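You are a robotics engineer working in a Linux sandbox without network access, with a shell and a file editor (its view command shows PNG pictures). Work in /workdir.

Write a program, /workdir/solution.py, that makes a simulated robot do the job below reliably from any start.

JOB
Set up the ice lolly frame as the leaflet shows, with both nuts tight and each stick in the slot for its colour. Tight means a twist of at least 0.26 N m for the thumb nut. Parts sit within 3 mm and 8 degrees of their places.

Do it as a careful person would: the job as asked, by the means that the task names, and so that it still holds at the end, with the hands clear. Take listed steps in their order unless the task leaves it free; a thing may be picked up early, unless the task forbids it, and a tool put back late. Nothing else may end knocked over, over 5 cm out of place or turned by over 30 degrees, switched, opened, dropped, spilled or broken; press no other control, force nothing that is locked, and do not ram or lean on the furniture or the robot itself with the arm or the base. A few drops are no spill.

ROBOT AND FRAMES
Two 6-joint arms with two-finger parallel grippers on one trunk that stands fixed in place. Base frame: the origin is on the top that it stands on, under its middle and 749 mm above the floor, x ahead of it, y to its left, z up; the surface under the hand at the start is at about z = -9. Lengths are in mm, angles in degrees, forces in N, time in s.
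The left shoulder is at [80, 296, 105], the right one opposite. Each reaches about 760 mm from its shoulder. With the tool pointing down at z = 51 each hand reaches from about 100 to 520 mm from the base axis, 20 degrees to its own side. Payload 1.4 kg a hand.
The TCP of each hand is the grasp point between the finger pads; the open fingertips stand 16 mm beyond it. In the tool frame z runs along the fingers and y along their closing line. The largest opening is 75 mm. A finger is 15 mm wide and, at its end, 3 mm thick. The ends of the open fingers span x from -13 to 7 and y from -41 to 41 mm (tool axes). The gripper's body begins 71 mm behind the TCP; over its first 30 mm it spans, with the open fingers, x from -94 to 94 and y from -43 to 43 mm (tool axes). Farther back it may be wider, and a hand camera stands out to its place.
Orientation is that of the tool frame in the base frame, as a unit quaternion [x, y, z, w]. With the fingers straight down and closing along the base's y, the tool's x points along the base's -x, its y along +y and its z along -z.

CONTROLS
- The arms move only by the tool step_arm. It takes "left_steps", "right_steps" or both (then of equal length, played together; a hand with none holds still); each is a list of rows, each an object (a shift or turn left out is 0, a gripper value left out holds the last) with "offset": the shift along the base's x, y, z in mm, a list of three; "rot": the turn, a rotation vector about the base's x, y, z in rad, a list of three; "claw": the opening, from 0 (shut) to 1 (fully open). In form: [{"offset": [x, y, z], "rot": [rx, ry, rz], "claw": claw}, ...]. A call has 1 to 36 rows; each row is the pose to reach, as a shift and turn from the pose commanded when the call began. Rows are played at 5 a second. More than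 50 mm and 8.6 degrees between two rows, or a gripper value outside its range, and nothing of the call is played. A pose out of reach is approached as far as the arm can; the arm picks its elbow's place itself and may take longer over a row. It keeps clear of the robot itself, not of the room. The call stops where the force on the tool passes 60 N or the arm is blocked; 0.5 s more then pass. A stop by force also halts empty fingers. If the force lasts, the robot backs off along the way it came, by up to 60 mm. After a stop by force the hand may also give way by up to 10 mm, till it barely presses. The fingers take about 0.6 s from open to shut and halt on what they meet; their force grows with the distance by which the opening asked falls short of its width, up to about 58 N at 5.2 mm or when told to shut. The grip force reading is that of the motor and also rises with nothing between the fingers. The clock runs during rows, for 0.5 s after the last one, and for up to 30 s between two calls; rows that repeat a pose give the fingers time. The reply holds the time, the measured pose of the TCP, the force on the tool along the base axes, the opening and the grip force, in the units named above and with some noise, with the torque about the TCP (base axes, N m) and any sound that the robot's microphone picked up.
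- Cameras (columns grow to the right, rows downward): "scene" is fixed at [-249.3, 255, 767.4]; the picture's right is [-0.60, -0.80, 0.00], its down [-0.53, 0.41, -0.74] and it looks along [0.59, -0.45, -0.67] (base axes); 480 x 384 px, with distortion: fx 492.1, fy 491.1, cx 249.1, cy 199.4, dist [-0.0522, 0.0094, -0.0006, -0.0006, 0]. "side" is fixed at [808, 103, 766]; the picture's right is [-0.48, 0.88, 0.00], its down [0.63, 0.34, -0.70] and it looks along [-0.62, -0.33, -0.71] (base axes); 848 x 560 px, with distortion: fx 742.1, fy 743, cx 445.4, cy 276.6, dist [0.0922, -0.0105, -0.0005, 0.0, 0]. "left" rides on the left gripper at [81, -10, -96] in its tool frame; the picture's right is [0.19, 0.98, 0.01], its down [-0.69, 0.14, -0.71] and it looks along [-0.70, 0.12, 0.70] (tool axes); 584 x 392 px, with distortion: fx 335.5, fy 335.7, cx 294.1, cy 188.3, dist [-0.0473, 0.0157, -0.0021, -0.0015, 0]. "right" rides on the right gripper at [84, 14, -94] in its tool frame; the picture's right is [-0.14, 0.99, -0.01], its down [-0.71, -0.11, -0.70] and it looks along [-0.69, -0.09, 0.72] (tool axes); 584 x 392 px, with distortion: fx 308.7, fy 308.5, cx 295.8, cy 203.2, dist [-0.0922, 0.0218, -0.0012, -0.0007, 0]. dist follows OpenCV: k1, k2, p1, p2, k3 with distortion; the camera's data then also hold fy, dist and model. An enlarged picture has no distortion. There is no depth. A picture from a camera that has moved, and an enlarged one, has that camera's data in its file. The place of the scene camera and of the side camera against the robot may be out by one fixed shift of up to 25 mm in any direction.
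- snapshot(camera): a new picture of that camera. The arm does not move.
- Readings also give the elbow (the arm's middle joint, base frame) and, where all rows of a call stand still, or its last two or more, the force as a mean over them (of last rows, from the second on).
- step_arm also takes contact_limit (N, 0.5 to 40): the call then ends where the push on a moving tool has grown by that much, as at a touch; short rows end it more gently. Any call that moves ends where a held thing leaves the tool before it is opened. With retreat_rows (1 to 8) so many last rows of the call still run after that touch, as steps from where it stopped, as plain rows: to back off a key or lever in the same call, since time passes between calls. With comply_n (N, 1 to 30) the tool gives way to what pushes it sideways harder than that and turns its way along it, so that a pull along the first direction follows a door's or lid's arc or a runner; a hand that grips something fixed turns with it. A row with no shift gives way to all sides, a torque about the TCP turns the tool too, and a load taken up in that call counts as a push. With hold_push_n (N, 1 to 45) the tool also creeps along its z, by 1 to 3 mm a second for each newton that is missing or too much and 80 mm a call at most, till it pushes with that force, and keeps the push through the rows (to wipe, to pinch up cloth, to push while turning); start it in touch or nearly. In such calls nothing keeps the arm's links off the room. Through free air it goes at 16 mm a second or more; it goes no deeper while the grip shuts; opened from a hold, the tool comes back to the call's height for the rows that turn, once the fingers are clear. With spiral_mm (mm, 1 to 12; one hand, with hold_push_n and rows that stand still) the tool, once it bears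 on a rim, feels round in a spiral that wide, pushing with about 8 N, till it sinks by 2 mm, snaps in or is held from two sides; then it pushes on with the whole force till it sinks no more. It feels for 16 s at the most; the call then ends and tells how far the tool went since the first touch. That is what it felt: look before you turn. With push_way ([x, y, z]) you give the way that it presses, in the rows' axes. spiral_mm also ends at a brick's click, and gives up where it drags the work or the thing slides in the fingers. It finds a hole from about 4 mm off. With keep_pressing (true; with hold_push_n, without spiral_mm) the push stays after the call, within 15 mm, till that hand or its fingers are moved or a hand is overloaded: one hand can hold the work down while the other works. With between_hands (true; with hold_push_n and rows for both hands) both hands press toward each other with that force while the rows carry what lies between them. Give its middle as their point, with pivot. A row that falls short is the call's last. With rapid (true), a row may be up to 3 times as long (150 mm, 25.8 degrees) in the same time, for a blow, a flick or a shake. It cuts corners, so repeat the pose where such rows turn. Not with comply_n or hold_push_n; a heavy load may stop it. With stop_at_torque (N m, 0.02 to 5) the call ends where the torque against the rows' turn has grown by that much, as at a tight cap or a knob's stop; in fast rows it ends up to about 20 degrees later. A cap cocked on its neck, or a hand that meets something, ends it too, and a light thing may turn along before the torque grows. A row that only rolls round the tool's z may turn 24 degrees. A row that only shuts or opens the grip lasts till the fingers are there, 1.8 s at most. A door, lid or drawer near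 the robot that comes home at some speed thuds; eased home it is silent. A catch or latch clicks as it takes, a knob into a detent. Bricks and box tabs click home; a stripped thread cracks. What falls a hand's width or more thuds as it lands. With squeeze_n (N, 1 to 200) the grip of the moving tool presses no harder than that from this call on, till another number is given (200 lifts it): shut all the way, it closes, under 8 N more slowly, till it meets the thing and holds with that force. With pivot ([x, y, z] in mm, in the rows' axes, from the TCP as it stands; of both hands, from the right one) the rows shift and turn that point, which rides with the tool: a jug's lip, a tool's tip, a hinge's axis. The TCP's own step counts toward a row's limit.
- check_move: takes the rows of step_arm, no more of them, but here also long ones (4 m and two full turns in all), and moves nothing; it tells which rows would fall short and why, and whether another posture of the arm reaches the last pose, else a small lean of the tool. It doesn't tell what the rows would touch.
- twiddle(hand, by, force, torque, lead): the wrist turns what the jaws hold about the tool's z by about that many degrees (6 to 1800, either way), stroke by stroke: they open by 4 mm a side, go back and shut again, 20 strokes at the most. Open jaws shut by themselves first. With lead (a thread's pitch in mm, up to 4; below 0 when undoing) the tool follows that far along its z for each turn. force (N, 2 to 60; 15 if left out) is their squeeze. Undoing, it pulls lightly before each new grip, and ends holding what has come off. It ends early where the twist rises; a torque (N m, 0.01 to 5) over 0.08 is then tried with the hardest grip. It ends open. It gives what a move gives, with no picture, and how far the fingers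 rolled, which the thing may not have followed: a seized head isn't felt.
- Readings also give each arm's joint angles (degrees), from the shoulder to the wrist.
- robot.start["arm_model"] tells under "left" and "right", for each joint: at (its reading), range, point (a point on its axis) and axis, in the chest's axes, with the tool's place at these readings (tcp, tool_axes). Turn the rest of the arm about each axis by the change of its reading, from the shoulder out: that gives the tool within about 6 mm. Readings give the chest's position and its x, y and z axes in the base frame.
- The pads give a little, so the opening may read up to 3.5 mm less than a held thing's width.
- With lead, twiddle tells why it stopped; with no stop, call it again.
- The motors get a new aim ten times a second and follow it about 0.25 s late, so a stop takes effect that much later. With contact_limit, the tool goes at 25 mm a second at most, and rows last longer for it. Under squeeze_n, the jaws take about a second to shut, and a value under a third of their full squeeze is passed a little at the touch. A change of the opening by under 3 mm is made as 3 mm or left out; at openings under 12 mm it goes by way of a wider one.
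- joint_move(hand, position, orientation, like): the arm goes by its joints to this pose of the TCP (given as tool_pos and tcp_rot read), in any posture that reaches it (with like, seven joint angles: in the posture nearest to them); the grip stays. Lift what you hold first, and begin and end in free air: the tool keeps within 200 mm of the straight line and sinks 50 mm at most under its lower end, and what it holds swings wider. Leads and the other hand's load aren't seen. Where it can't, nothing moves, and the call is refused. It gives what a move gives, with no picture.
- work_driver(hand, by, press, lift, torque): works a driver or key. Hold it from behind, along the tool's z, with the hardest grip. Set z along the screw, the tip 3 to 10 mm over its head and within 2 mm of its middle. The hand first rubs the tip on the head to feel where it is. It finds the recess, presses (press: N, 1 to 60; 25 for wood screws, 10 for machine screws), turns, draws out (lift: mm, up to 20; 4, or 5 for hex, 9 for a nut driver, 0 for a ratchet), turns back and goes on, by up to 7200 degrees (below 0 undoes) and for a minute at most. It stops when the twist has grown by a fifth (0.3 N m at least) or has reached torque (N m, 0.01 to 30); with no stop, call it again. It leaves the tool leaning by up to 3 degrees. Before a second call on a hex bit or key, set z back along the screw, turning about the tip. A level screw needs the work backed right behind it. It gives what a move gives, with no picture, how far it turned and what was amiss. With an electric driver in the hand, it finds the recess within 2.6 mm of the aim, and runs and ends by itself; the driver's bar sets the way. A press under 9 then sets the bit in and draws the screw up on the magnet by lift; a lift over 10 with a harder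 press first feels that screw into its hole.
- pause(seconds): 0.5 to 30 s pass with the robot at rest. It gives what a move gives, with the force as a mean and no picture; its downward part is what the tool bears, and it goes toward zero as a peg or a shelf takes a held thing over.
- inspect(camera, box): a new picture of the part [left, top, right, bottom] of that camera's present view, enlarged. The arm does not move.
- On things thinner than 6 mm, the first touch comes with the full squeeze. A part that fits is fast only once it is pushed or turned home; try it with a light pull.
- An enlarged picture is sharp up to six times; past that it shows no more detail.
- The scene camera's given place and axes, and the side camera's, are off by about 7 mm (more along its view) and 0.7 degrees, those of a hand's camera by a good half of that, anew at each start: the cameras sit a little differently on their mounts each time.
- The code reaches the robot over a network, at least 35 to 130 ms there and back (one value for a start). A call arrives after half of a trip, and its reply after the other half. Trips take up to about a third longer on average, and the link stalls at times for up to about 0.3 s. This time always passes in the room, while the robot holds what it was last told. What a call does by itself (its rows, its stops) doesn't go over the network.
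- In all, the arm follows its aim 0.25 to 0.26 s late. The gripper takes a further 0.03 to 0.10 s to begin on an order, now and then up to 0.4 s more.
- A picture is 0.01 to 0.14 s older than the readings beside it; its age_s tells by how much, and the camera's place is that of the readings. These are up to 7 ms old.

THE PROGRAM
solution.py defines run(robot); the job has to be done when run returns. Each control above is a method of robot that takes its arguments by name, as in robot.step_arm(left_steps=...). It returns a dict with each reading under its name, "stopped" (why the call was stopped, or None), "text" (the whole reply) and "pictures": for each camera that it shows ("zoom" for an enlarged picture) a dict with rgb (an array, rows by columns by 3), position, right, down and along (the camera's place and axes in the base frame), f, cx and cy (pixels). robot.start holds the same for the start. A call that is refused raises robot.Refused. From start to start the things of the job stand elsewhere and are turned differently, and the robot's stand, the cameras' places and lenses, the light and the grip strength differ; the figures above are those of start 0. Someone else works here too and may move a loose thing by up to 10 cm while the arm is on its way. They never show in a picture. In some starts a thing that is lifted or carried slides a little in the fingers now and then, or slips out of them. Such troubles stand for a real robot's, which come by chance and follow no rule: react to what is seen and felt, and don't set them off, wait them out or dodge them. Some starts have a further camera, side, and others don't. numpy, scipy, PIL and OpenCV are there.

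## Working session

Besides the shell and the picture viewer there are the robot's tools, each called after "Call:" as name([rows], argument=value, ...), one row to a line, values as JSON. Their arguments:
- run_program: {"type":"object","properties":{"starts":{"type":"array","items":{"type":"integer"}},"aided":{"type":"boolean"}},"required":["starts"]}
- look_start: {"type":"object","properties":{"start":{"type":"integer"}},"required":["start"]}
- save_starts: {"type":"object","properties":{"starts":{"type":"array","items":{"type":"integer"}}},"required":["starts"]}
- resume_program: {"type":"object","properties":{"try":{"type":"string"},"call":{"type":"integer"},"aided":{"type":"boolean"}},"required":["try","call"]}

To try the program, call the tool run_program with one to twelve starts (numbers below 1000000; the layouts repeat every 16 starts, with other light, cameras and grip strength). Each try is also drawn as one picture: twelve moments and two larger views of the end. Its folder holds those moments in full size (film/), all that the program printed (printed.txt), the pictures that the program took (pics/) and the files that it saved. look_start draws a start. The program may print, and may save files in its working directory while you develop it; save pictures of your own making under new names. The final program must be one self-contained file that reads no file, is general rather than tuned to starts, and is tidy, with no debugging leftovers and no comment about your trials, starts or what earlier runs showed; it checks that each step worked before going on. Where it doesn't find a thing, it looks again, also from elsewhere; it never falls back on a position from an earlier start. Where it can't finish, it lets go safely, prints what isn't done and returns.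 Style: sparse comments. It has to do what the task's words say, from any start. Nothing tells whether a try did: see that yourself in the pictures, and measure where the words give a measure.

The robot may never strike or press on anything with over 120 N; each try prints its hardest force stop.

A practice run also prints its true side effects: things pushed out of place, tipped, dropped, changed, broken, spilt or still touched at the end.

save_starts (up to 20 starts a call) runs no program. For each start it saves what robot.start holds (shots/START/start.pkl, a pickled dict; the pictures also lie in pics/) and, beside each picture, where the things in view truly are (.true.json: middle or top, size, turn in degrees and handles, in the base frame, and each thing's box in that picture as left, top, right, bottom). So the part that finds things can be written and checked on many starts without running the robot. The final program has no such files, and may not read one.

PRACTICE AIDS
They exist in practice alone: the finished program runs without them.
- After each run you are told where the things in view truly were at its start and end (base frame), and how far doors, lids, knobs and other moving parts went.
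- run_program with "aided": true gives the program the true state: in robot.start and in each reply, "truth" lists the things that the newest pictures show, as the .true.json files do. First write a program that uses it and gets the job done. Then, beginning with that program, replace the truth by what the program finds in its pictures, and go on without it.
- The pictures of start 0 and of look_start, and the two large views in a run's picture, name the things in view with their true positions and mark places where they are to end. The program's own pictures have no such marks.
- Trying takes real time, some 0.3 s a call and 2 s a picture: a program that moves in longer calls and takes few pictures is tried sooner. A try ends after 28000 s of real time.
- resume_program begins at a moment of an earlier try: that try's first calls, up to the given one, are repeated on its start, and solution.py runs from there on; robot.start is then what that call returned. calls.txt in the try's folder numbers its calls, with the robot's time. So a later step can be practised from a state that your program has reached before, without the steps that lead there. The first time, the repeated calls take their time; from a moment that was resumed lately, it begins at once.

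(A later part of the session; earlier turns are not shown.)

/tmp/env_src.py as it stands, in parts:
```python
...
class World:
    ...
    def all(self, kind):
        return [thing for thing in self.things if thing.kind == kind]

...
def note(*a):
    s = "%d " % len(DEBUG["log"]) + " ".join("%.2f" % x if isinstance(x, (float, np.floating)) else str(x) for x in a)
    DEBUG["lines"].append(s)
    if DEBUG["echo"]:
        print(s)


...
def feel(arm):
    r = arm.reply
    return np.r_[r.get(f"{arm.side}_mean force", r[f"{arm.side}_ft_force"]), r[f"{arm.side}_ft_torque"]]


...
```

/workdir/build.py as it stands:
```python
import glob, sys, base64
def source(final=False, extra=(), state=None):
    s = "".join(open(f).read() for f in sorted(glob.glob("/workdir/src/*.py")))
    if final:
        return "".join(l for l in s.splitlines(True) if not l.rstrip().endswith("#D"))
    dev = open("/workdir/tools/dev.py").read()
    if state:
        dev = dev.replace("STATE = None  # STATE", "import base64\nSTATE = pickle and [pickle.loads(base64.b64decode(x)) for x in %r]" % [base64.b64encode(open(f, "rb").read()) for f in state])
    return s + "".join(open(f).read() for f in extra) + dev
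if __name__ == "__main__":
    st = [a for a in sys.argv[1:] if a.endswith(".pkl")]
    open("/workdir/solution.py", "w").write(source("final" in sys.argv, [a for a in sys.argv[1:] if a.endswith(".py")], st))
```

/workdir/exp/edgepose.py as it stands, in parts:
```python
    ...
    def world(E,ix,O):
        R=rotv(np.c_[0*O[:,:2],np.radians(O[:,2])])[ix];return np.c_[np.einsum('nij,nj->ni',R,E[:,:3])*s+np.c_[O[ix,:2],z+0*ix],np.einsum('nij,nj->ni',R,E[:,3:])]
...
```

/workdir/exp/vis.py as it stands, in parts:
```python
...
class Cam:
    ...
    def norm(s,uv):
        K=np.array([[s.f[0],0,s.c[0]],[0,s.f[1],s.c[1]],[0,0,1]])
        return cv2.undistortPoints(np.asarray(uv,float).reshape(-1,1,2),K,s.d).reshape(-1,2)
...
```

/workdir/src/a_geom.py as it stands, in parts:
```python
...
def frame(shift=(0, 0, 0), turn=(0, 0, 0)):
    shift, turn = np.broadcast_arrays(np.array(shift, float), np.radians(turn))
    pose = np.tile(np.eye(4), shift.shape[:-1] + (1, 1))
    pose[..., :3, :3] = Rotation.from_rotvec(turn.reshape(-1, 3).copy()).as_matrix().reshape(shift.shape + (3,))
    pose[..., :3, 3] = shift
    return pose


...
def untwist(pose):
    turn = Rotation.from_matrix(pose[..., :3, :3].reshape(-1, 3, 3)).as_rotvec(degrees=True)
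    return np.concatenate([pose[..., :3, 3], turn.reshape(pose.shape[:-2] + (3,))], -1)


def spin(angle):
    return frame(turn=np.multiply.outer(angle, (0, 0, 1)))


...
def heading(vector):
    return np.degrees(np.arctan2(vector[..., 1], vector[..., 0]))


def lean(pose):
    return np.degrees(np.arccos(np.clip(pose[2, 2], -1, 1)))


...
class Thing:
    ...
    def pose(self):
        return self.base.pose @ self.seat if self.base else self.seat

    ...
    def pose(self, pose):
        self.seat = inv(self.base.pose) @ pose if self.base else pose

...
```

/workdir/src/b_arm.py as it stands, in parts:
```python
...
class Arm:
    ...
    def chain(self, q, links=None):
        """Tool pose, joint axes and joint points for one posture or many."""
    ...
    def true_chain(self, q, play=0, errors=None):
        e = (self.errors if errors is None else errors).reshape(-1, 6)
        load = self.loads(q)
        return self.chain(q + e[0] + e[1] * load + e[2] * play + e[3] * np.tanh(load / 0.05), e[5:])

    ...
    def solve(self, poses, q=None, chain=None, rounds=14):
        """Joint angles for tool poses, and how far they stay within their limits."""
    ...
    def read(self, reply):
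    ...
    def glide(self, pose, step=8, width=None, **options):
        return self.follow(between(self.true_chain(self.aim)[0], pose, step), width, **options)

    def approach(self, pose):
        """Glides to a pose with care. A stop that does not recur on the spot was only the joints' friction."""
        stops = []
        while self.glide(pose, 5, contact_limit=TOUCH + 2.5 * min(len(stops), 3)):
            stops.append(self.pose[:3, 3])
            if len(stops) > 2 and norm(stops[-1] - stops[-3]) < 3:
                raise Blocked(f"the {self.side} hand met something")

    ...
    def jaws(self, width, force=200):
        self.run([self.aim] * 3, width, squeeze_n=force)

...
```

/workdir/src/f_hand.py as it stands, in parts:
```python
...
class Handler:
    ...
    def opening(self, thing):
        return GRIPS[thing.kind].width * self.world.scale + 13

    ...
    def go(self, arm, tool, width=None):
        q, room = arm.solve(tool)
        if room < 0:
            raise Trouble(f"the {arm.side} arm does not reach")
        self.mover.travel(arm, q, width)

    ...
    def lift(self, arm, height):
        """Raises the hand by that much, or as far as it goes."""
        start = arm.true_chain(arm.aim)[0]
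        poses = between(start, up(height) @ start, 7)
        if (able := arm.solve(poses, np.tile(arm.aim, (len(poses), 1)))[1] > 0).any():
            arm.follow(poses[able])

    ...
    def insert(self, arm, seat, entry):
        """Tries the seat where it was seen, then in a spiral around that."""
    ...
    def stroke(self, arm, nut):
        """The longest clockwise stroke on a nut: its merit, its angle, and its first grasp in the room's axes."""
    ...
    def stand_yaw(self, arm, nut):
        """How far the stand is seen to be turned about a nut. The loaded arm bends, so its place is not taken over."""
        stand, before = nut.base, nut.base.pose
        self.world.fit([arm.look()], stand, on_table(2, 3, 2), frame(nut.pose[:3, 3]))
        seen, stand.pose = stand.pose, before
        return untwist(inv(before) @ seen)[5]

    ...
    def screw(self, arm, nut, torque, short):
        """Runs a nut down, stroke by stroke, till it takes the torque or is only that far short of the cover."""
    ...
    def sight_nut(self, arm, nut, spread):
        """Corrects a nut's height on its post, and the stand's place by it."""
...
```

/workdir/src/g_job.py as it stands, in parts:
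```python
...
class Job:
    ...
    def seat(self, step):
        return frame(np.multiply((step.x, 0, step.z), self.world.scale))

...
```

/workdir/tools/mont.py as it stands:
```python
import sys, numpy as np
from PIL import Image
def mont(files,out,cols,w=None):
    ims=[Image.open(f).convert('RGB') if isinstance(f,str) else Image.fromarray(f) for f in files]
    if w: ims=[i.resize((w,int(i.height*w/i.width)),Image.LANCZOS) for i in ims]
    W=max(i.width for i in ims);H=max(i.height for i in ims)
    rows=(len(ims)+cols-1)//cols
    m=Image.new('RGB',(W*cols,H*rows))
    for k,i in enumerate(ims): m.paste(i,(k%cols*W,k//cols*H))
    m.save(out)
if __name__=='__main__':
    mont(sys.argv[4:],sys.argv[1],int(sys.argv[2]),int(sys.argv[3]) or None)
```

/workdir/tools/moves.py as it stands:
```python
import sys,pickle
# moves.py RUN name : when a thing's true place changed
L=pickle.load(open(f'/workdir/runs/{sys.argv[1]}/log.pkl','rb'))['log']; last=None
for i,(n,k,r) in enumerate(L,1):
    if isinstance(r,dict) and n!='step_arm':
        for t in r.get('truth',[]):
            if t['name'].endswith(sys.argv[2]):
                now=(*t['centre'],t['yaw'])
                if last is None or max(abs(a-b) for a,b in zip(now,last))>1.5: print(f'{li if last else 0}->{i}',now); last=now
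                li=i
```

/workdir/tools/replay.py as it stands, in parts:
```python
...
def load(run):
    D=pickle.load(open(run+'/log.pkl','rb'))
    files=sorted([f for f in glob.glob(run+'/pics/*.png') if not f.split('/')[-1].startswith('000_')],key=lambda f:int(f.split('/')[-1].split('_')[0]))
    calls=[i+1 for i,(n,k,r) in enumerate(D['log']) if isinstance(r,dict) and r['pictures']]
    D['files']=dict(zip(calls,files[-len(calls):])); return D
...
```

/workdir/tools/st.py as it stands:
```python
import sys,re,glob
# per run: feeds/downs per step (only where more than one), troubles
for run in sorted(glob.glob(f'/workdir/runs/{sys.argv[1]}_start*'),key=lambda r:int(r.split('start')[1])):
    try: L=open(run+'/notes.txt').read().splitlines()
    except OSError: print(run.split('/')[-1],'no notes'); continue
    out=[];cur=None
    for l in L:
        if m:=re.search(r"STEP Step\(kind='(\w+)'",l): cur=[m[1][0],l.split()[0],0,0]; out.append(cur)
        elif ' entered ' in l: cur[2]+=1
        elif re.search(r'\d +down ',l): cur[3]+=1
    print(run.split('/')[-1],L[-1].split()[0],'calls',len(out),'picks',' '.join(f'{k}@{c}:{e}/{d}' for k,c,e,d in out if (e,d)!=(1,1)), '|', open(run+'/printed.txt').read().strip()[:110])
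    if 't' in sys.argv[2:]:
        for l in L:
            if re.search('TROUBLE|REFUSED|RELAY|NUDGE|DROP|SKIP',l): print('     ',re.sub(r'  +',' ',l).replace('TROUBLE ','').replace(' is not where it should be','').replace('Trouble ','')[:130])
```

```bash
cd /workdir; python3 tools/st.py 039 t; python3 tools/moves.py 039_start136 stand; grep -E " (stroke|tighten|reached|TROUBLE|CHECKPOINT|measured) " runs/039_start136/notes.txt | awk '$1>395 && $1<770' | cut -c1-130
```

```text
039_start34 766 calls 16 picks r@44:1/2 | The frame is set up.
039_start57 733 calls 16 picks  | The frame is set up.
039_start128 694 calls 16 picks c@211:1/2 s@656:3/1 | The frame is set up.
039_start133 770 calls 16 picks c@229:1/2 s@734:3/1 | The frame is set up.
039_start136 902 calls 16 picks c@209:1/2 | The frame is set up.
039_start138 893 calls 16 picks m@237:1/2 c@266:7/2 s@817:7/1 | The frame is set up.
      56 the leaflet could not be read
      864 the green stick does not go in
039_start139 841 calls 16 picks s@687:1/2 s@715:1/2 | The frame is set up.
039_start141 706 calls 16 picks c@217:1/2 s@642:4/1 | The frame is set up.
0->1 (318.0, -206.0, 49.0, -89.0)
289->294 (316.0, -208.0, 49.0, -90.0)
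395->401 (314.0, -209.0, 49.0, -90.0)
510->531 (313.0, -211.0, 49.0, -90.0)
556->558 (317.0, -213.0, 49.0, -93.0)
562->570 (319.0, -214.0, 49.0, -94.0)
570->572 (322.0, -216.0, 49.0, -96.0)
576->585 (325.0, -218.0, 49.0, -97.0)
585->587 (329.0, -220.0, 49.0, -98.0)
600->602 (336.0, -224.0, 49.0, -102.0)
615->617 (343.0, -229.0, 49.0, -105.0)
630->634 (343.0, -231.0, 49.0, -105.0)
634->643 (345.0, -232.0, 49.0, -106.0)
643->645 (349.0, -235.0, 49.0, -108.0)
683->685 (355.0, -239.0, 49.0, -111.0)
710->712 (360.0, -243.0, 49.0, -113.0)
729->731 (353.0, -240.0, 49.0, -116.0)
743->745 (346.0, -237.0, 49.0, -120.0)
398    stroke 204.73 4.80 False 26.20 [ 3.4   3.2   1.2  -0.1   0.02  0.04]
404    stroke 204.72 4.14 False 26.20 [ 5.3   3.1   3.   -0.12  0.12  0.02]
410    stroke 204.58 3.13 False 26.20 [ 5.    3.3   2.4  -0.21  0.18  0.05]
416    stroke 204.45 2.33 False 26.60 [ 0.6   2.6   1.2   0.12 -0.36  0.03]
434    stroke 204.65 1.77 False 26.60 [ 5.5   2.9   2.2  -0.21  0.05  0.08]
452    stroke 204.77 1.03 False 26.20 [-7.5  -2.   -0.1   0.15 -0.33  0.04]
470    stroke 204.44 0.49 False 26.20 [ 4.1   4.1   3.   -0.28  0.2   0.1 ]
478    stroke 45.52 -0.42 True 26.20 [ 2.7   1.1   2.9  -0.01  0.15  0.25]
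480    tighten 0.00 0.80 [-1.1  -0.9   0.9  -0.17 -0.24  0.12] 0.00 0.32
481    tighten 3.00 1.33 [ 1.9   1.6   3.4   0.14 -0.05  0.17] 0.00 0.26
482    tighten 6.00 1.23 [-0.5   2.1   3.   -0.36  0.39  0.18] 0.00 0.34
483    tighten 9.00 1.23 [-1.2   0.2   2.3  -0.35  0.43  0.23] 0.00 0.26
484    reached 0.21 None
487 CHECKPOINT 487
507    stroke 203.98 1.20 False 26.60 [ 0.1   1.3  -0.5  -0.21 -0.37  0.1 ]
525    stroke 203.67 0.49 True 26.20 [ 4.3  -0.1   2.5  -0.1   0.31  0.18]
527    tighten 0.00 4.00 [ 3.3  -1.8  12.6   0.01  0.66  0.07] 0.00 1.13
528    tighten 0.00 5.85 [ 2.9  -1.9  17.3  -0.06  0.84  0.13] 0.00 1.52
529    tighten 0.00 6.52 [ 2.3  -1.4  17.3  -0.02  0.87  0.02] 0.00 1.71
531    tighten 3.00 7.20 [ 1.1  -2.1  20.4  -0.12  0.71  0.14] -0.04 1.78
533    tighten 6.00 7.10 [ 0.7  -3.7  20.5  -0.08  0.53  0.12] -0.33 1.91
535    tighten 9.00 6.97 [ 0.2  -3.9  20.5   0.23  0.65  0.12] -0.50 1.91
537    tighten 12.00 6.85 [ 0.1  -2.6  16.7   0.05  0.11  0.08] -0.70 1.76
538    reached 0.13 None
544    stroke 14.17 -0.08 True 26.20 [-4.   -0.6   0.8   0.03 -0.1   0.21]
546    tighten 0.00 4.00 [ 4.    2.   14.4   0.15  0.56  0.01] 0.00 1.35
547    tighten 0.00 5.40 [ 4.   -0.1  13.9   0.3   0.55  0.04] 0.00 1.35
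548    tighten 0.00 6.93 [ 4.6   1.7  20.6   0.44  0.61  0.02] 0.00 1.71
550    tighten 3.00 6.78 [ 1.2   3.1  16.9   0.12  0.57  0.2 ] -1.78 1.70
552    tighten 6.00 7.55 [ 4.7   4.9  19.5   0.17  0.7   0.22] -1.87 2.11
554    tighten 9.00 7.68 [ 3.3   2.9  18.7   0.29  0.61  0.25] -1.70 2.03
556    tighten 12.00 8.00 [ 1.1   2.1  17.9   0.36  0.64  0.25] -2.30 2.07
558    tighten 15.00 8.53 [ 1.2   1.5  19.3   0.31  0.16  0.39] -4.12 2.28
559    reached 0.32 stand
564    stroke -0.07 -0.27 True 26.20 [ 0.12  0.18 -0.09 -0.11  0.24 -0.05]
566    tighten 0.00 4.00 [ 4.2   1.5  11.3   0.24  0.55 -0.1 ] 0.00 1.55
567    tighten 0.00 8.00 [ 3.2   2.7  21.7   0.27  0.75 -0.11] 0.00 2.35
568    tighten 0.00 9.82 [ 3.7   4.3  24.2   0.19  0.81 -0.14] 0.00 3.78
570    tighten 3.00 11.02 [ 1.4   5.   21.9   0.07  0.39  0.25] -1.19 4.43
572    tighten 6.00 12.80 [-0.1   6.2  22.8  -0.14  0.21  0.32] -2.91 5.97
573    reached 0.29 stand
578    stroke -0.27 -0.40 True 26.20 [ 1.84 -0.29  0.53  0.04  0.31 -0.03]
580    tighten 0.00 4.00 [ 3.5  -0.6  14.6   0.4   0.61 -0.06] 0.00 0.76
581    tighten 0.00 8.00 [ 3.7   2.4  22.6   0.33  0.77 -0.12] 0.00 2.63
582    tighten 0.00 11.85 [ 3.8   5.5  26.5   0.12  0.85 -0.1 ] 0.00 5.04
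583    tighten 0.00 14.72 [ 4.6   4.7  30.9   0.2   0.9  -0.06] 0.00 6.03
585    tighten 3.00 16.50 [-0.2   5.8  33.6   0.17  0.27  0.24] -1.51 6.62
587    tighten 6.00 17.60 [-4.8   8.5  30.7  -0.03 -0.44  0.36] -2.46 6.77
588    reached 0.30 pads
593    stroke -0.23 -0.40 True 26.60 [ 1.3   0.38  0.55 -0.01  0.3  -0.05]
595    tighten 0.00 4.00 [ 3.9   0.5  14.1   0.36  0.6  -0.09] 0.00 0.54
596    tighten 0.00 7.97 [ 2.6   5.7  23.7   0.08  0.83 -0.09] 0.00 1.97
597    tighten 0.00 9.55 [ 3.6   4.6  24.7   0.21  0.83 -0.06] 0.00 3.00
598    tighten 0.00 10.88 [ 3.8   6.   26.7   0.14  0.89 -0.05] 0.00 3.86
600    tighten 3.00 11.70 [ 2.8   4.2  24.    0.16  0.65  0.29] 0.32 5.11
602    tighten 6.00 13.20 [-0.1   5.9  24.9   0.05  0.3   0.3 ] -2.49 5.81
603    reached 0.29 stand
608    stroke -0.17 -0.33 True 26.60 [ 0.11  0.04  0.13 -0.06  0.2   0.02]
610    tighten 0.00 4.00 [ 2.5   1.2  12.6   0.23  0.65 -0.07] 0.00 0.55
611    tighten 0.00 8.00 [ 1.6   2.1  23.2   0.43  0.79 -0.09] 0.00 1.95
612    tighten 0.00 11.70 [ 4.    3.7  26.2   0.33  0.9  -0.05] 0.00 4.38
613    tighten 0.00 14.65 [ 3.6   4.8  30.5   0.32  0.91 -0.08] 0.00 5.79
615    tighten 3.00 16.52 [ 0.5   8.1  32.3   0.02  0.01  0.34] -1.30 6.43
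617    tighten 6.00 17.95 [ 0.2   7.1  36.2   0.09  0.42  0.2 ] -4.19 6.95
618    reached 0.27 stand
623    stroke -0.14 -0.37 True 26.60 [ 0.41  0.04  0.06  0.02  0.32 -0.03]
625    tighten 0.00 4.00 [ 4.    0.1  13.6   0.33  0.56 -0.11] 0.00 1.09
626    tighten 0.00 8.00 [ 2.9   1.7  22.5   0.54  0.74 -0.07] 0.00 1.51
627    tighten 0.00 11.88 [ 3.7   5.5  25.6   0.22  0.93 -0.1 ] 0.00 4.79
628    tighten 0.00 14.97 [ 3.7   4.2  31.    0.4   1.   -0.07] 0.00 6.24
630    tighten 3.00 16.73 [-0.3   6.6  30.7   0.01  0.31  0.33] 0.35 6.82
631    reached 0.26 pads
636    stroke -0.15 -0.60 True 26.60 [-0.77 -0.07 -0.41  0.   -0.15  0.03]
638    tighten 0.00 4.00 [ 4.   -0.1  12.9   0.33  0.59 -0.07] 0.00 0.90
639    tighten 0.00 8.00 [ 2.7   1.6  22.9   0.55  0.72 -0.07] 0.00 1.91
640    tighten 0.00 9.78 [ 3.2   3.6  23.6   0.27  0.83 -0.06] 0.00 3.43
641    tighten 0.00 11.38 [ 3.5   4.   26.5   0.3   0.91 -0.07] 0.00 4.26
643    tighten 3.00 12.25 [ 3.1   4.1  26.8   0.25  0.9   0.14] -0.37 5.45
645    tighten 6.00 13.05 [ 1.1   6.3  24.8  -0.02  0.31  0.29] -2.23 6.31
646    reached 0.23 stand
651    stroke -0.19 -0.17 True 26.60 [-0.11  0.23  0.03 -0.06  0.12 -0.03]
653    tighten 0.00 4.00 [ 3.8   0.4  13.2   0.44  0.52 -0.06] 0.00 0.74
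654    tighten 0.00 8.00 [ 2.5   1.2  22.4   0.57  0.77 -0.09] 0.00 1.74
655    tighten 0.00 11.90 [ 4.    4.   25.7   0.39  0.94 -0.08] 0.00 4.44
656    tighten 0.00 14.98 [ 4.5   4.2  31.    0.45  0.97 -0.05] 0.00 6.29
658    tighten 3.00 16.73 [-1.    6.6  35.3   0.32  0.38  0.38] -0.05 6.97
659    reached 0.30 pads
664    stroke -0.24 -0.49 True 26.60 [-0.48  0.07 -0.12 -0.12  0.08  0.01]
666    tighten 0.00 4.00 [ 3.7   0.2  14.5   0.33  0.6  -0.08] 0.00 0.79
667    tighten 0.00 7.88 [ 3.1   2.3  23.7   0.54  0.79 -0.07] 0.00 2.51
668    tighten 0.00 9.45 [ 2.7   2.3  23.2   0.53  0.8  -0.05] 0.00 3.34
669    tighten 0.00 11.15 [ 2.9   3.8  25.4   0.38  0.95 -0.07] 0.00 4.36
671    tighten 3.00 12.30 [ 2.8   4.2  25.6   0.26  0.98  0.22] -0.38 5.75
672    reached 0.18 pads
677    stroke -0.07 -0.39 True 26.60 [ 0.09  0.28 -0.01 -0.02  0.15  0.  ]
679    tighten 0.00 4.00 [ 3.8   0.1  12.    0.3   0.52 -0.05] 0.00 0.91
680    tighten 0.00 6.50 [ 3.2   2.   18.    0.45  0.61 -0.08] 0.00 1.41
681    tighten 0.00 7.50 [ 2.9   3.2  20.4   0.35  0.8  -0.08] 0.00 1.69
683    tighten 3.00 7.90 [ 3.5   2.8  21.5   0.31  0.78  0.2 ] -0.52 1.98
685    tighten 6.00 8.03 [-0.2   2.7  18.5   0.12  0.24  0.3 ] -3.14 1.91
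686    reached 0.25 stand
691    stroke -0.05 -0.44 True 26.60 [-0.24  0.02 -0.51  0.04  0.17 -0.02]
693    tighten 0.00 4.00 [ 4.    0.6  13.2   0.43  0.61 -0.09] 0.00 0.86
694    tighten 0.00 8.00 [ 2.9   1.5  22.    0.66  0.74 -0.09] 0.00 2.00
695    tighten 0.00 10.25 [ 2.7   3.2  23.5   0.52  0.86 -0.11] 0.00 3.43
696    tighten 0.00 12.12 [ 4.    4.9  25.3   0.39  0.88 -0.12] 0.00 4.98
698    tighten 3.00 13.55 [ 1.9   5.   27.3   0.35  0.97  0.27] -0.09 6.10
699    reached 0.22 pads
704    stroke -0.11 -0.21 True 26.60 [ 0.39 -0.08 -0.08  0.    0.05  0.03]
706    tighten 0.00 4.00 [ 4.6   0.4  14.6   0.51  0.54 -0.04] 0.00 0.70
707    tighten 0.00 6.10 [ 4.1  -0.2  17.9   0.58  0.66 -0.1 ] 0.00 1.03
708    tighten 0.00 7.38 [ 3.6   1.4  21.5   0.54  0.68 -0.09] 0.00 1.23
710    tighten 3.00 7.75 [ 4.4   2.6  22.3   0.36  0.85  0.21] -0.24 1.61
712    tighten 6.00 7.92 [-0.7   3.1  19.    0.1   0.14  0.46] -2.79 2.00
713    reached 0.37 stand
716 CHECKPOINT 716
723    stroke 0.16 -1.25 True 26.60 [-0.91 -0.67  0.24 -0.12  0.11  0.  ]
725    tighten 0.00 4.00 [ 7.2   4.1  10.2  -0.23  0.68 -0.01] 0.00 1.37
726    tighten 0.00 6.45 [ 1.8   0.7   9.8  -0.12  0.64 -0.01] 0.00 1.95
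727    tighten 0.00 9.00 [ 5.6   3.1  15.8  -0.23  0.81  0.02] 0.00 2.42
729    tighten 3.00 10.05 [ 4.9   1.8  18.2  -0.04  0.87  0.36] -0.09 2.86
731    tighten 6.00 10.50 [-2.6  -0.4  11.5  -0.23  0.25  0.3 ] -3.38 3.08
732    reached 0.33 stand
737    stroke -0.02 -1.17 True 26.60 [-1.4  -0.75  0.14  0.22 -0.36  0.  ]
739    tighten 0.00 4.00 [ 4.1   1.8  10.   -0.2   0.71  0.04] 0.00 0.98
740    tighten 0.00 8.00 [ 5.1   1.9  15.   -0.18  0.84  0.03] 0.00 1.79
741    tighten 0.00 11.50 [ 5.9   2.4  20.   -0.19  0.95  0.  ] 0.00 2.52
743    tighten 3.00 13.75 [ 1.9   1.3  21.9  -0.16  0.4   0.48] -0.30 3.01
745    tighten 6.00 15.53 [ 1.7  -0.2  23.8  -0.18  0.73  0.42] -3.37 3.72
746    reached 0.45 stand
761    measured 0.80 [ 1.34  0.82 -0.    0.   -0.03  0.76] [0.03 0.02 0.01 0.01 0.01 0.01]
761 CHECKPOINT 761
```

```bash
cd /workdir && for r in runs/039_*; do echo -n "$r: "; grep -E ' reached ' $r/notes.txt | awk '{printf "%s:%s/%s ", $1, $3, substr($4,1,1)}'; echo; done; python3 tools/moves.py 039_start138 stand
```

```text
runs/039_start128: 444:0.29/N 503:0.55/N 522:0.58/N 
runs/039_start133: 464:0.23/N 547:0.44/p 572:0.26/p 599:0.49/p 
runs/039_start136: 484:0.21/N 538:0.13/N 559:0.32/s 573:0.29/s 588:0.30/p 603:0.29/s 618:0.27/s 631:0.26/p 646:0.23/s 659:0.30/p 672:0.18/p 686:0.25/s 699:0.22/p 713:0.37/s 732:0.33/s 746:0.45/s 
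runs/039_start138: 547:0.20/N 622:0.34/N 644:0.38/s 660:0.45/s 681:0.53/s 
runs/039_start139: 452:0.22/N 502:0.09/N 524:0.12/N 594:0.40/p 641:0.43/p 672:0.43/p 
runs/039_start141: 438:0.22/N 487:0.12/N 506:0.56/N 527:0.59/s 
runs/039_start34: 455:0.24/N 521:0.13/N 580:0.47/s 601:0.54/N 
runs/039_start57: 435:0.22/N 544:0.46/p 574:0.46/p 
0->1 (331.0, -194.0, 57.0, -87.0)
574->593 (329.0, -194.0, 57.0, -88.0)
637->639 (331.0, -193.0, 57.0, -88.0)
639->641 (333.0, -194.0, 57.0, -89.0)
655->657 (337.0, -196.0, 57.0, -91.0)
657->659 (345.0, -198.0, 57.0, -94.0)
676->678 (343.0, -198.0, 57.0, -95.0)
678->680 (334.0, -198.0, 57.0, -99.0)
```

```bash
cd /workdir && cat tools/env.py && cat > tools/kp.py <<'E'
import sys,pickle,glob,re; sys.path.insert(0,'/workdir/tools'); sys.path.insert(0,'/workdir')
import numpy as np, build
S={}; exec(build.source(True),S); globals().update({k:v for k,v in S.items() if not k.startswith('__')})
np.set_printoptions(precision=2,suppress=True,linewidth=200)
X,Y=[],[]
for run in sorted(glob.glob('/workdir/runs/'+sys.argv[1]+'*')):
    D=pickle.load(open(run+'/log.pkl','rb')); L=D['log']
    class R:
        start=D['start']
        def snapshot(s,camera): return next(r for n,k,r in L if n=='snapshot' and k['camera']==camera)
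    arm=Arm(R(),'right')
    T={int(l.split()[0]) for l in open(run+'/notes.txt') if ' tighten ' in l}
    cmd=arm.chain(arm.q)[0]
    for i,(n,k,r) in enumerate(L,1):
        if n!='step_arm' or 'right_steps' not in k or isinstance(r,str): continue
        row=k['right_steps'][-1]; new=frame(turn=np.degrees(row['rot']))@cmd; new[:3,3]=cmd[:3,3]+row['offset']; cmd=new
        arm.read(r)
        if r['stopped'] or 'out of reach' in r['text']: cmd=arm.chain(arm.q)[0]
        aim=arm.solve(cmd,arm.q,arm.chain)[0]
        if arm.width>35: off=aim-arm.q if 'off' not in dir() else 0.8*off+0.2*(aim-arm.q)
        if i in T or i+1 in T:
            tool,axes,pts=arm.chain(arm.q); F,M=np.array(r['right_ft_force']),np.array(r['right_ft_torque'])
            tau=(np.cross(axes,(tool[:3,3]-pts)/1000)@F+axes@M)
            X.append(aim-arm.q-off);Y.append(-tau)
            if len(sys.argv)>2 and int(sys.argv[2])<=i<=int(sys.argv[3]): print(i,'q',arm.q,'d',X[-1],'tau',-tau,'toolx',tool[:3,0],'z',tool[:3,2]*57.3,'M',M@tool[:3,:3])
X,Y=np.array(X),np.array(Y)
for j in range(6):
    p=np.polyfit(X[:,j],Y[:,j],1); print(j,p,'Nm/rad %.1f'%(p[0]*57.3),'res',np.std(Y[:,j]-np.polyval(p,X[:,j])).round(3),'range',np.ptp(X[:,j]).round(2))
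print(arm.points,arm.axes,arm.tool_zero,arm.zero)
E
python3 tools/kp.py 039; python3 tools/kp.py 039_start136 545 603
```

```text
import sys; sys.path.append('/workdir/tools'); sys.path.append('/workdir')
from replay import *
from mont import mont
import build, time
G={'__name__':'sol'}; open('/tmp/env_src.py','w').write(build.source()); exec(compile(build.source(),'/tmp/env_src.py','exec'),G); G['DEBUG']['echo']=True
globals().update({k:v for k,v in G.items() if k!='__name__'})
def setup(run='runs/007_start0'):
    robot=Replay('/workdir/'+run); world, arms = World(), [Arm(robot, side) for side in ("left", "right")]
    return world,arms,Mover(world,arms)
def state(path):
    """A job as it stood at a checkpoint."""
    run=path.rsplit('/',1)[0]; S=pickle.load(open('/workdir/'+path,'rb')); job=Job(Replay('/workdir/'+run)); w,arms=job.world,job.arms
    w.scale=S['scale']; w.things=[Thing(k,seat,c) for k,c,seat,_ in S['things']]; bases=[None]+arms+w.things
    for t,(*_,b) in zip(w.things,S['things']): t.base=bases[b]
    for a,d in zip(arms,S['arms']): vars(a).update(d)
    job.arm,job.bench=arms[S['arm']],S['bench']; job.todo=steps(([None]*6+S['order'])[-6:])[-S['left']:]
    return job
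_D={}
def view_at(job,run,call):
    D=_D.get(run) or _D.setdefault(run,load('/workdir/runs/'+run)); arm=job.arm
    for r in [r for n,k,r in D['log'][:call] if n=='step_arm' and isinstance(r,dict)][-2:]: arm.read(r)
    return View(dict(D['log'][call-1][2]['pictures']['zoom'],rgb=np.array(Image.open(D['files'][call]).convert('RGB'))),arm)
def state_before(run,call):
    return state(f'runs/{run}/state_%d.pkl'%max(s for f in glob.glob(f'/workdir/runs/{run}/state_*.pkl') if (s:=int(f.split('_')[-1][:-4]))<call))
0 [ 1.24 -0.38] Nm/rad 71.0 res 0.6 range 0.89
1 [3.6  1.63] Nm/rad 206.2 res 1.305 range 1.99
2 [2.91 2.12] Nm/rad 166.5 res 1.444 range 2.9
3 [ 0.24 -0.  ] Nm/rad 13.7 res 0.444 range 3.1
4 [ 0.17 -0.02] Nm/rad 9.7 res 0.161 range 2.26
5 [0.13 0.01] Nm/rad 7.3 res 0.08 range 5.21
[[  59.9 -300.    64. ]
 [  70.2 -317.1  104.9]
 [  73.1 -321.9  368.9]
 [ 202.9 -538.2  371.2]
 [ 223.4 -572.4  297.4]
 [ 202.9 -538.8  261.9]] [[ 0.    0.    1.  ]
 [ 0.86  0.51  0.  ]
 [ 0.86  0.51  0.  ]
 [ 0.86  0.51  0.  ]
 [-0.51  0.86 -0.01]
 [-0.   -0.01 -1.  ]] [[  -1.      0.     -0.    158.5 ]
 [   0.      1.     -0.01 -539.7 ]
 [   0.     -0.01   -1.    131.  ]
 [   0.      0.      0.      1.  ]] [-59.03   1.21 102.03  76.46  90.39 -58.85]
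545 q [ -3.27   0.29 106.77  75.04  90.68 -74.4 ] d [ 0.05  0.07 -0.14 -0.11 -0.03  0.97] tau [-0.19  0.16 -0.69 -0.49 -0.01  0.05] toolx [-0.32 -0.95  0.02] z [ -2.14  -0.56 -57.26] M [ 0.3   0.05 -0.19]
546 q [ -3.27   0.11 107.1   74.76  90.69 -74.28] d [ 0.05  0.3   0.39 -0.74 -0.04  0.84] tau [-0.74  2.74  3.75  0.07 -0.16  0.14] toolx [-0.32 -0.95  0.02] z [ -2.01  -0.58 -57.26] M [-0.58  0.04 -0.02]
547 q [ -3.16   0.07 107.16  74.76  90.77 -74.2 ] d [-0.06  0.36  0.63 -1.06 -0.11  0.76] tau [-0.25  2.62  3.67  0.11 -0.34  0.21] toolx [-0.32 -0.95  0.02] z [ -2.02  -0.66 -57.26] M [-0.62 -0.1  -0.06]
548 q [ -3.12  -0.08 107.4   74.57  90.83 -74.16] d [-0.1   0.53  0.71 -1.21 -0.18  0.72] tau [-0.71  4.09  5.29  0.03 -0.2   0.18] toolx [-0.32 -0.95  0.02] z [ -1.93  -0.73 -57.26] M [-0.72 -0.22 -0.04]
549 q [ -3.26  -0.12 107.44  74.36  90.88 -72.74] d [-0.08  1.07  0.14 -0.95 -0.23  2.18] tau [-1.04  3.32  3.6  -0.67 -0.15  0.2 ] toolx [-0.35 -0.94  0.02] z [ -1.72  -0.78 -57.27] M [-0.57  0.09 -0.21]
551 q [ -3.41   0.52 106.87  74.49  90.98 -70.17] d [-0.08  0.93  0.38 -1.23 -0.33  2.46] tau [-1.71  3.76  4.88 -0.1   0.11  0.32] toolx [-0.39 -0.92  0.03] z [ -1.93  -0.87 -57.26] M [-0.7   0.13 -0.24]
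553 q [ -3.51   0.73 106.63  74.32  91.02 -67.41] d [-0.14  1.19  0.16 -1.06 -0.37  2.53] tau [-1.16  3.67  4.43 -0.33 -0.06  0.33] toolx [-0.44 -0.9   0.03] z [ -1.74  -0.92 -57.27] M [-0.67  0.01 -0.27]
555 q [ -3.64   1.38 106.04  74.67  91.22 -64.31] d [-0.21  1.03  0.33 -1.45 -0.58  2.25] tau [-0.83  3.45  3.59 -0.93 -0.11  0.25] toolx [-0.49 -0.87  0.04] z [ -2.15  -1.09 -57.25] M [-0.73  0.01 -0.28]
557 q [ -3.55   2.   105.55  74.79  91.79 -61.37] d [-0.51  0.87  0.44 -1.65 -1.16  2.1 ] tau [-0.83  4.25  4.36 -0.51 -0.3   0.4 ] toolx [-0.53 -0.85  0.05] z [ -2.45  -1.65 -57.22] M [-0.28 -0.17 -0.41]
565 q [ -3.38  -3.12 110.22  74.68  90.7  -89.57] d [-0.12  0.08 -0.19  0.18 -0.04  0.06] tau [ 0.14  0.05 -0.21 -0.17 -0.09 -0.05] toolx [-0.07 -1.    0.01] z [ -1.82  -0.59 -57.27] M [0.06 0.04 0.01]
566 q [ -3.41  -3.17 110.38  74.57  90.7  -89.54] d [-0.1   0.17  0.51 -0.62 -0.04  0.03] tau [-0.52  1.99  3.24  0.33 -0.03  0.08] toolx [-0.07 -1.    0.01] z [ -1.82  -0.59 -57.27] M [-0.57 -0.21  0.09]
567 q [ -3.37  -3.51 110.92  74.14  90.97 -89.61] d [-0.13  0.57  0.83 -1.1  -0.31  0.1 ] tau [-0.75  4.17  5.33 -0.19 -0.31  0.02] toolx [-0.07 -1.    0.02] z [ -1.61  -0.87 -57.27] M [-0.77 -0.22  0.09]
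568 q [ -3.28  -3.55 111.31  73.98  91.1  -89.55] d [-0.23  0.64  0.82 -1.36 -0.44  0.04] tau [-1.14  4.67  5.97 -0.18 -0.25 -0.  ] toolx [-0.06 -1.    0.02] z [ -1.8   -1.   -57.26] M [-0.82 -0.14  0.12]
569 q [ -3.44  -3.13 111.03  73.93  91.18 -88.64] d [-0.05  0.76  0.86 -1.59 -0.52  2.14] tau [-1.56  4.6   5.21 -0.32 -0.16  0.27] toolx [-0.08 -1.    0.02] z [ -1.9   -1.07 -57.26] M [-0.39 -0.03 -0.26]
571 q [ -3.37  -2.76 111.15  73.45  91.79 -85.92] d [-0.14  0.94  0.62 -1.53 -1.13  2.4 ] tau [-1.83  5.    5.16 -0.56 -0.26  0.25] toolx [-0.13 -0.99  0.03] z [ -1.95  -1.68 -57.24] M [-0.18  0.18 -0.32]
579 q [ -4.06  -3.46 110.34  74.8   90.67 -90.38] d [-0.13  0.09 -0.01  0.01 -0.05  0.16] tau [-0.16 -0.05  1.14  0.7  -0.12  0.2 ] toolx [-0.06 -1.    0.01] z [ -1.73  -0.55 -57.27] M [-0.35  0.01 -0.  ]
580 q [ -4.12  -3.72 110.76  74.46  90.79 -90.44] d [-0.07  0.39  0.44 -0.56 -0.18  0.21] tau [-0.02  2.67  3.85  0.12 -0.38  0.1 ] toolx [-0.06 -1.    0.01] z [ -1.56  -0.69 -57.27] M [-0.64 -0.36  0.04]
581 q [ -4.    -3.75 111.27  74.12  91.11 -90.22] d [-0.2   0.49  0.79 -1.13 -0.49 -0.  ] tau [-0.7   4.33  5.65 -0.1  -0.36  0.03] toolx [-0.07 -1.    0.02] z [ -1.7   -0.99 -57.27] M [-0.79 -0.28  0.1 ]
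582 q [ -3.9   -4.   112.08  73.6   91.29 -90.26] d [-0.3   0.81  0.78 -1.5  -0.67  0.03] tau [-1.48  5.12  6.51 -0.22 -0.26  0.04] toolx [-0.06 -1.    0.02] z [ -1.76  -1.17 -57.26] M [-0.86 -0.07  0.08]
583 q [ -3.84  -3.97 112.3   73.25  91.43 -90.43] d [-0.36  0.85  1.16 -1.81 -0.81  0.2 ] tau [-1.38  6.08  7.77 -0.08 -0.53  0.12] toolx [-0.06 -1.    0.02] z [ -1.68  -1.32 -57.26] M [-0.91 -0.15  0.03]
584 q [ -3.8   -3.64 112.2   73.03  91.94 -88.63] d [-0.37  1.08  1.14 -2.01 -1.33  1.42] tau [-1.64  7.34  7.75 -0.68 -0.57  0.18] toolx [-0.09 -1.    0.03] z [ -1.71  -1.83 -57.25] M [-0.28 -0.14 -0.25]
586 q [ -3.76  -3.23 111.9   72.9   92.32 -85.89] d [-0.43  1.21  1.17 -2.14 -1.71  1.68] tau [-2.1   7.42  6.47 -1.13 -0.22  0.05] toolx [-0.14 -0.99  0.04] z [ -1.72  -2.22 -57.23] M [ 0.45 -0.02 -0.34]
594 q [ -5.    -3.6  110.46  74.74  90.59 -91.18] d [-0.05  0.12 -0.14  0.17  0.03  0.16] tau [-0.02 -0.31 -0.21 -0.19  0.02 -0.01] toolx [-0.07 -1.    0.01] z [ -1.64  -0.45 -57.27] M [-0.28 -0.    0.03]
595 q [ -4.88  -3.94 110.9   74.45  90.71 -91.16] d [-0.17  0.5   0.28 -0.45 -0.1   0.13] tau [-0.29  2.56  3.83  0.22 -0.21  0.08] toolx [-0.06 -1.    0.01] z [ -1.47  -0.59 -57.28] M [-0.62 -0.32  0.07]
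596 q [ -4.92  -4.18 111.48  74.06  90.89 -91.24] d [-0.14  0.8   0.55 -0.97 -0.28  0.2 ] tau [-1.47  4.55  5.56 -0.44 -0.12 -0.  ] toolx [-0.06 -1.    0.02] z [ -1.43  -0.78 -57.28] M [-0.83 -0.03  0.08]
597 q [ -4.91  -4.16 111.69  74.01  90.9  -91.27] d [-0.15  0.82  0.67 -1.28 -0.28  0.24] tau [-1.3   4.74  6.05 -0.21 -0.21  0.07] toolx [-0.06 -1.    0.02] z [ -1.61  -0.76 -57.27] M [-0.84 -0.16  0.04]
598 q [ -4.82  -4.05 111.79  73.94  90.99 -91.32] d [-0.23  0.73  0.85 -1.51 -0.37  0.29] tau [-1.66  5.14  6.5  -0.27 -0.15  0.08] toolx [-0.06 -1.    0.02] z [ -1.75  -0.85 -57.27] M [-0.9  -0.09  0.03]
599 q [ -4.85  -3.45 111.48  73.97  90.99 -90.41] d [-0.18  0.66  0.85 -1.75 -0.37  2.41] tau [-1.5   4.79  5.81 -0.27 -0.3   0.38] toolx [-0.08 -1.    0.02] z [ -2.07  -0.82 -57.26] M [-0.66 -0.1  -0.3 ]
601 q [ -4.83  -3.   111.32  73.68  91.59 -87.11] d [-0.2   0.76  0.82 -1.81 -0.97  2.1 ] tau [-1.72  5.35  5.54 -0.71 -0.23  0.23] toolx [-0.13 -0.99  0.03] z [ -2.12  -1.41 -57.24] M [-0.3   0.   -0.31]
0 [ 1.73 -0.47] Nm/rad 99.2 res 0.651 range 0.73
1 [4.84 1.14] Nm/rad 277.3 res 1.355 range 1.56
2 [4.6  1.36] Nm/rad 263.5 res 1.245 range 2.34
3 [ 0.18 -0.02] Nm/rad 10.3 res 0.399 range 3.09
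4 [ 0.17 -0.11] Nm/rad 9.9 res 0.174 range 2.01
5 [0.11 0.02] Nm/rad 6.6 res 0.077 range 2.89
[[  60.1 -299.9   64.1]
 [  70.4 -317.   105. ]
 [  73.3 -321.8  369. ]
 [ 203.2 -538.   371. ]
 [ 223.8 -572.3  297.2]
 [ 203.3 -538.8  261.7]] [[ 0.    0.    1.  ]
 [ 0.86  0.52  0.  ]
 [ 0.86  0.52  0.  ]
 [ 0.86  0.52  0.  ]
 [-0.52  0.86 -0.01]
 [-0.   -0.01 -1.  ]] [[  -1.      0.     -0.    158.8 ]
 [   0.      1.     -0.01 -539.8 ]
 [   0.     -0.01   -1.    130.8 ]
 [   0.      0.      0.      1.  ]] [-59.     1.22 102.09  76.34  90.45 -58.83]
```

```bash
cd /workdir
cat > exp/lean.py <<'E'


# ---- practice only: how much torque the stand takes
GIVE_ = np.array([0.3, 0.24, 0.24, 6, 6, 0])
def leaning(arm, q, force, moment):
    tool, axes, points = arm.chain(q)
    return np.clip(q + GIVE_ * (np.cross(axes, tool[:3, 3] - points) @ force / 1000 + axes @ moment), *arm.limits)

def trial(job, nut, yaw, push, moment):
    h, arm, stand = job.handler, job.arm, nut.base
    _, span, grasp = h.stroke(arm, nut)
    grasp = spin(-yaw) @ grasp
    h.go(arm, frame(nut.pose[:3, 3] + (0, 0, 25)) @ grasp, h.opening(nut))
    h.sight_nut(arm, nut, 3)
    arm.approach(frame(nut.pose[:3, 3]) @ grasp)
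    h.sight_nut(arm, nut, 1.5)
    arm.glide(frame(nut.pose[:3, 3]) @ grasp)
    arm.jaws(0, 20); arm.jaws(0)
    axis, start, q0 = frame(nut.pose[:3, 3]), arm.true_chain(arm.aim)[0], arm.aim
    inward = (stand.pose - nut.pose)[:3, 3] * (1, 1, 0); inward /= norm(inward)
    F, M = np.array([0, 0, -push]), moment * np.cross((0, 0, 1), inward)
    y0 = h.stand_yaw(arm, nut)
    arm.run([leaning(arm, q0, F * s, M * s) for s in np.linspace(0.2, 1, 5)])
    note("TRIAL yaw", yaw, "toolx vs inward", (heading(start[:3, 0]) - heading(inward) + 180) % 360 - 180, "push", push, "M", moment, feel(arm), untwist(inv(start) @ arm.pose))
    R, Y = [], []
    for angle in np.arange(1.5, 60, 1.5):
        q = arm.solve(axis @ spin(-angle) @ inv(axis) @ start, q0)[0]
        arm.run([leaning(arm, q, F, M)] * 2)
        R.append(arm.torque); Y.append(h.stand_yaw(arm, nut) - y0)
        note("     step", angle, feel(arm), Y[-1], untwist(inv(start) @ arm.pose))
        if Y[-1] < Y[0] - 1 or np.mean(R[-2:]) > 0.65 or len(R) - np.argmax(R) > 8:
            break
    print(yaw, "%.0f" % ((heading(start[:3, 0]) - heading(inward) + 180) % 360 - 180), push, moment, np.round(R[-5:], 2), np.round(Y[-5:], 1), len(R))
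    arm.run([leaning(arm, q, F * s, M * s) * (1, 1, 1, 1, 1, 0) + arm.q * (0, 0, 0, 0, 0, 1) for s in (1, 0.7, 0.4)] + [arm.q])
    arm.jaws(h.opening(nut))
    stand.pose = axis @ spin(h.stand_yaw(arm, nut)) @ inv(axis) @ stand.pose
    h.lift(arm, 30)

def _do_exp(self, step):
    nut = max(self.world.all("nut"), key=lambda t: t.seat[0, 3])
    self.handler.screw(self.arm, nut, 0.19, -99)
    for yaw, push, moment in [(0, 0, 0), (0, 20, 0), (45, 20, 0), (90, 20, 0), (135, 20, 0), (180, 20, 0), (90, 20, 0.6), (0, 20, 0.4), (90, 12, 0.6), (90, 30, 0), (0, 30, 0), (90, 0, 0), (0, 0, 0)]:
        trial(self, nut, yaw, push, moment)
    del self.todo[1:]
Job.do = _do_exp
E
python3 build.py runs/039_start136/state_487.pkl exp/lean.py
```

```text
(no output)
```

Call:
resume_program(try="039_start136", call=487, aided=true)

```text
start 136: the program ran to its end; ended at 1207 s after 310 calls; force stops 0; side effects: none; picture: runs/040_start136/film.png
truly, at the start (base frame, mm): mould stand middle [318.0, -206.0, 49.0], turned -89.0 degrees; mould rack middle [205.0, -213.0, -4.0], turned -82.0 degrees; slotted cover middle [438.0, -159.0, -4.0], turned -85.0 degrees; lolly mould middle [202.0, -14.0, 30.0], turned -92.0 degrees; red stick middle [282.0, -431.0, 48.0], turned -81.0 degrees; lolly mould middle [103.0, -10.0, 30.0], turned -84.0 degrees; green stick middle [350.0, -420.0, 48.0], turned -81.0 degrees; lolly mould middle [272.0, 4.0, 30.0], turned -83.0 degrees; yellow stick middle [419.0, -410.0, 48.0], turned -81.0 degrees; lolly mould middle [206.0, 63.0, 30.0], turned -94.0 degrees; yellow stick middle [453.0, -405.0, 48.0], turned -81.0 degrees; lolly mould middle [348.0, -6.0, 30.0], turned -87.0 degrees; green stick middle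 [385.0, -415.0, 48.0], turned -81.0 degrees; lolly mould middle [291.0, 84.0, 30.0], turned -72.0 degrees; red stick middle [316.0, -426.0, 48.0], turned -81.0 degrees; thumb nut middle [244.0, -513.0, -1.0], turned -95.0 degrees
truly, at the end (base frame, mm): mould stand middle [364.0, -230.0, 49.0], turned -112.0 degrees; mould rack middle [364.0, -230.0, 61.0], turned -112.0 degrees; slotted cover middle [364.0, -230.0, 89.0], turned -112.0 degrees; lolly mould middle [323.0, -329.0, 44.0], turned -116.0 degrees; red stick middle [282.0, -431.0, 48.0], turned -81.0 degrees; lolly mould middle [339.0, -290.0, 44.0], turned -101.0 degrees; green stick middle [350.0, -420.0, 48.0], turned -81.0 degrees; lolly mould middle [371.0, -211.0, 44.0], turned -100.0 degrees; yellow stick middle [419.0, -410.0, 48.0], turned -81.0 degrees; lolly mould middle [355.0, -250.0, 44.0], turned -113.0 degrees; yellow stick middle [453.0, -405.0, 48.0], turned -81.0 degrees; lolly mould middle [387.0, -171.0, 44.0], turned -110.0 degrees; green stick middle [385.0, -415.0, 48.0], turned -81.0 degrees; lolly mould middle [403.0, -131.0, 44.0], turned -98.0 degrees; red stick middle [316.0, -426.0, 48.0], turned -81.0 degrees; thumb nut middle [419.0, -95.0, 102.0], turned 33.0 degrees
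0 179 0 0 [0.15 0.22 0.2  0.35 0.36] [-0.  -0.1 -0.2 -0.4 -2.3] 5
0 -178 20 0 [0.18 0.32 0.43] [-0.6 -0.7 -2. ] 3
45 139 20 0 [0.19 0.39] [-0.4 -1.4] 2
90 95 20 0 [0.27 0.4  0.33] [-0.2 -0.3 -1.4] 3
135 51 20 0 [0.32 0.4  0.33] [ 0.1 -0.5 -2.1] 3
180 8 20 0 [0.14 0.4  0.42] [-0.2 -0.8 -1.4] 3
90 99 20 0.6 [0.26 0.44 0.37] [-0.  -0.3 -1.5] 3
0 -169 20 0.4 [0.21 0.38 0.49] [-0.6 -0.7 -2.4] 3
90 103 12 0.6 [0.18 0.4  0.31] [-0.1 -0.2 -2.1] 3
90 105 30 0 [0.3  0.54 0.49 0.4 ] [-0.2 -0.3 -1.  -3.2] 4
0 -162 30 0 [0.38 0.48 0.68] [ 0.4 -0.3 -1. ] 3
90 109 0 0 [0.22 0.29 0.32] [-0.2 -1.  -2.1] 3
0 -159 0 0 [0.26 0.31] [-0.1 -1.5] 2
The frame is set up.
```

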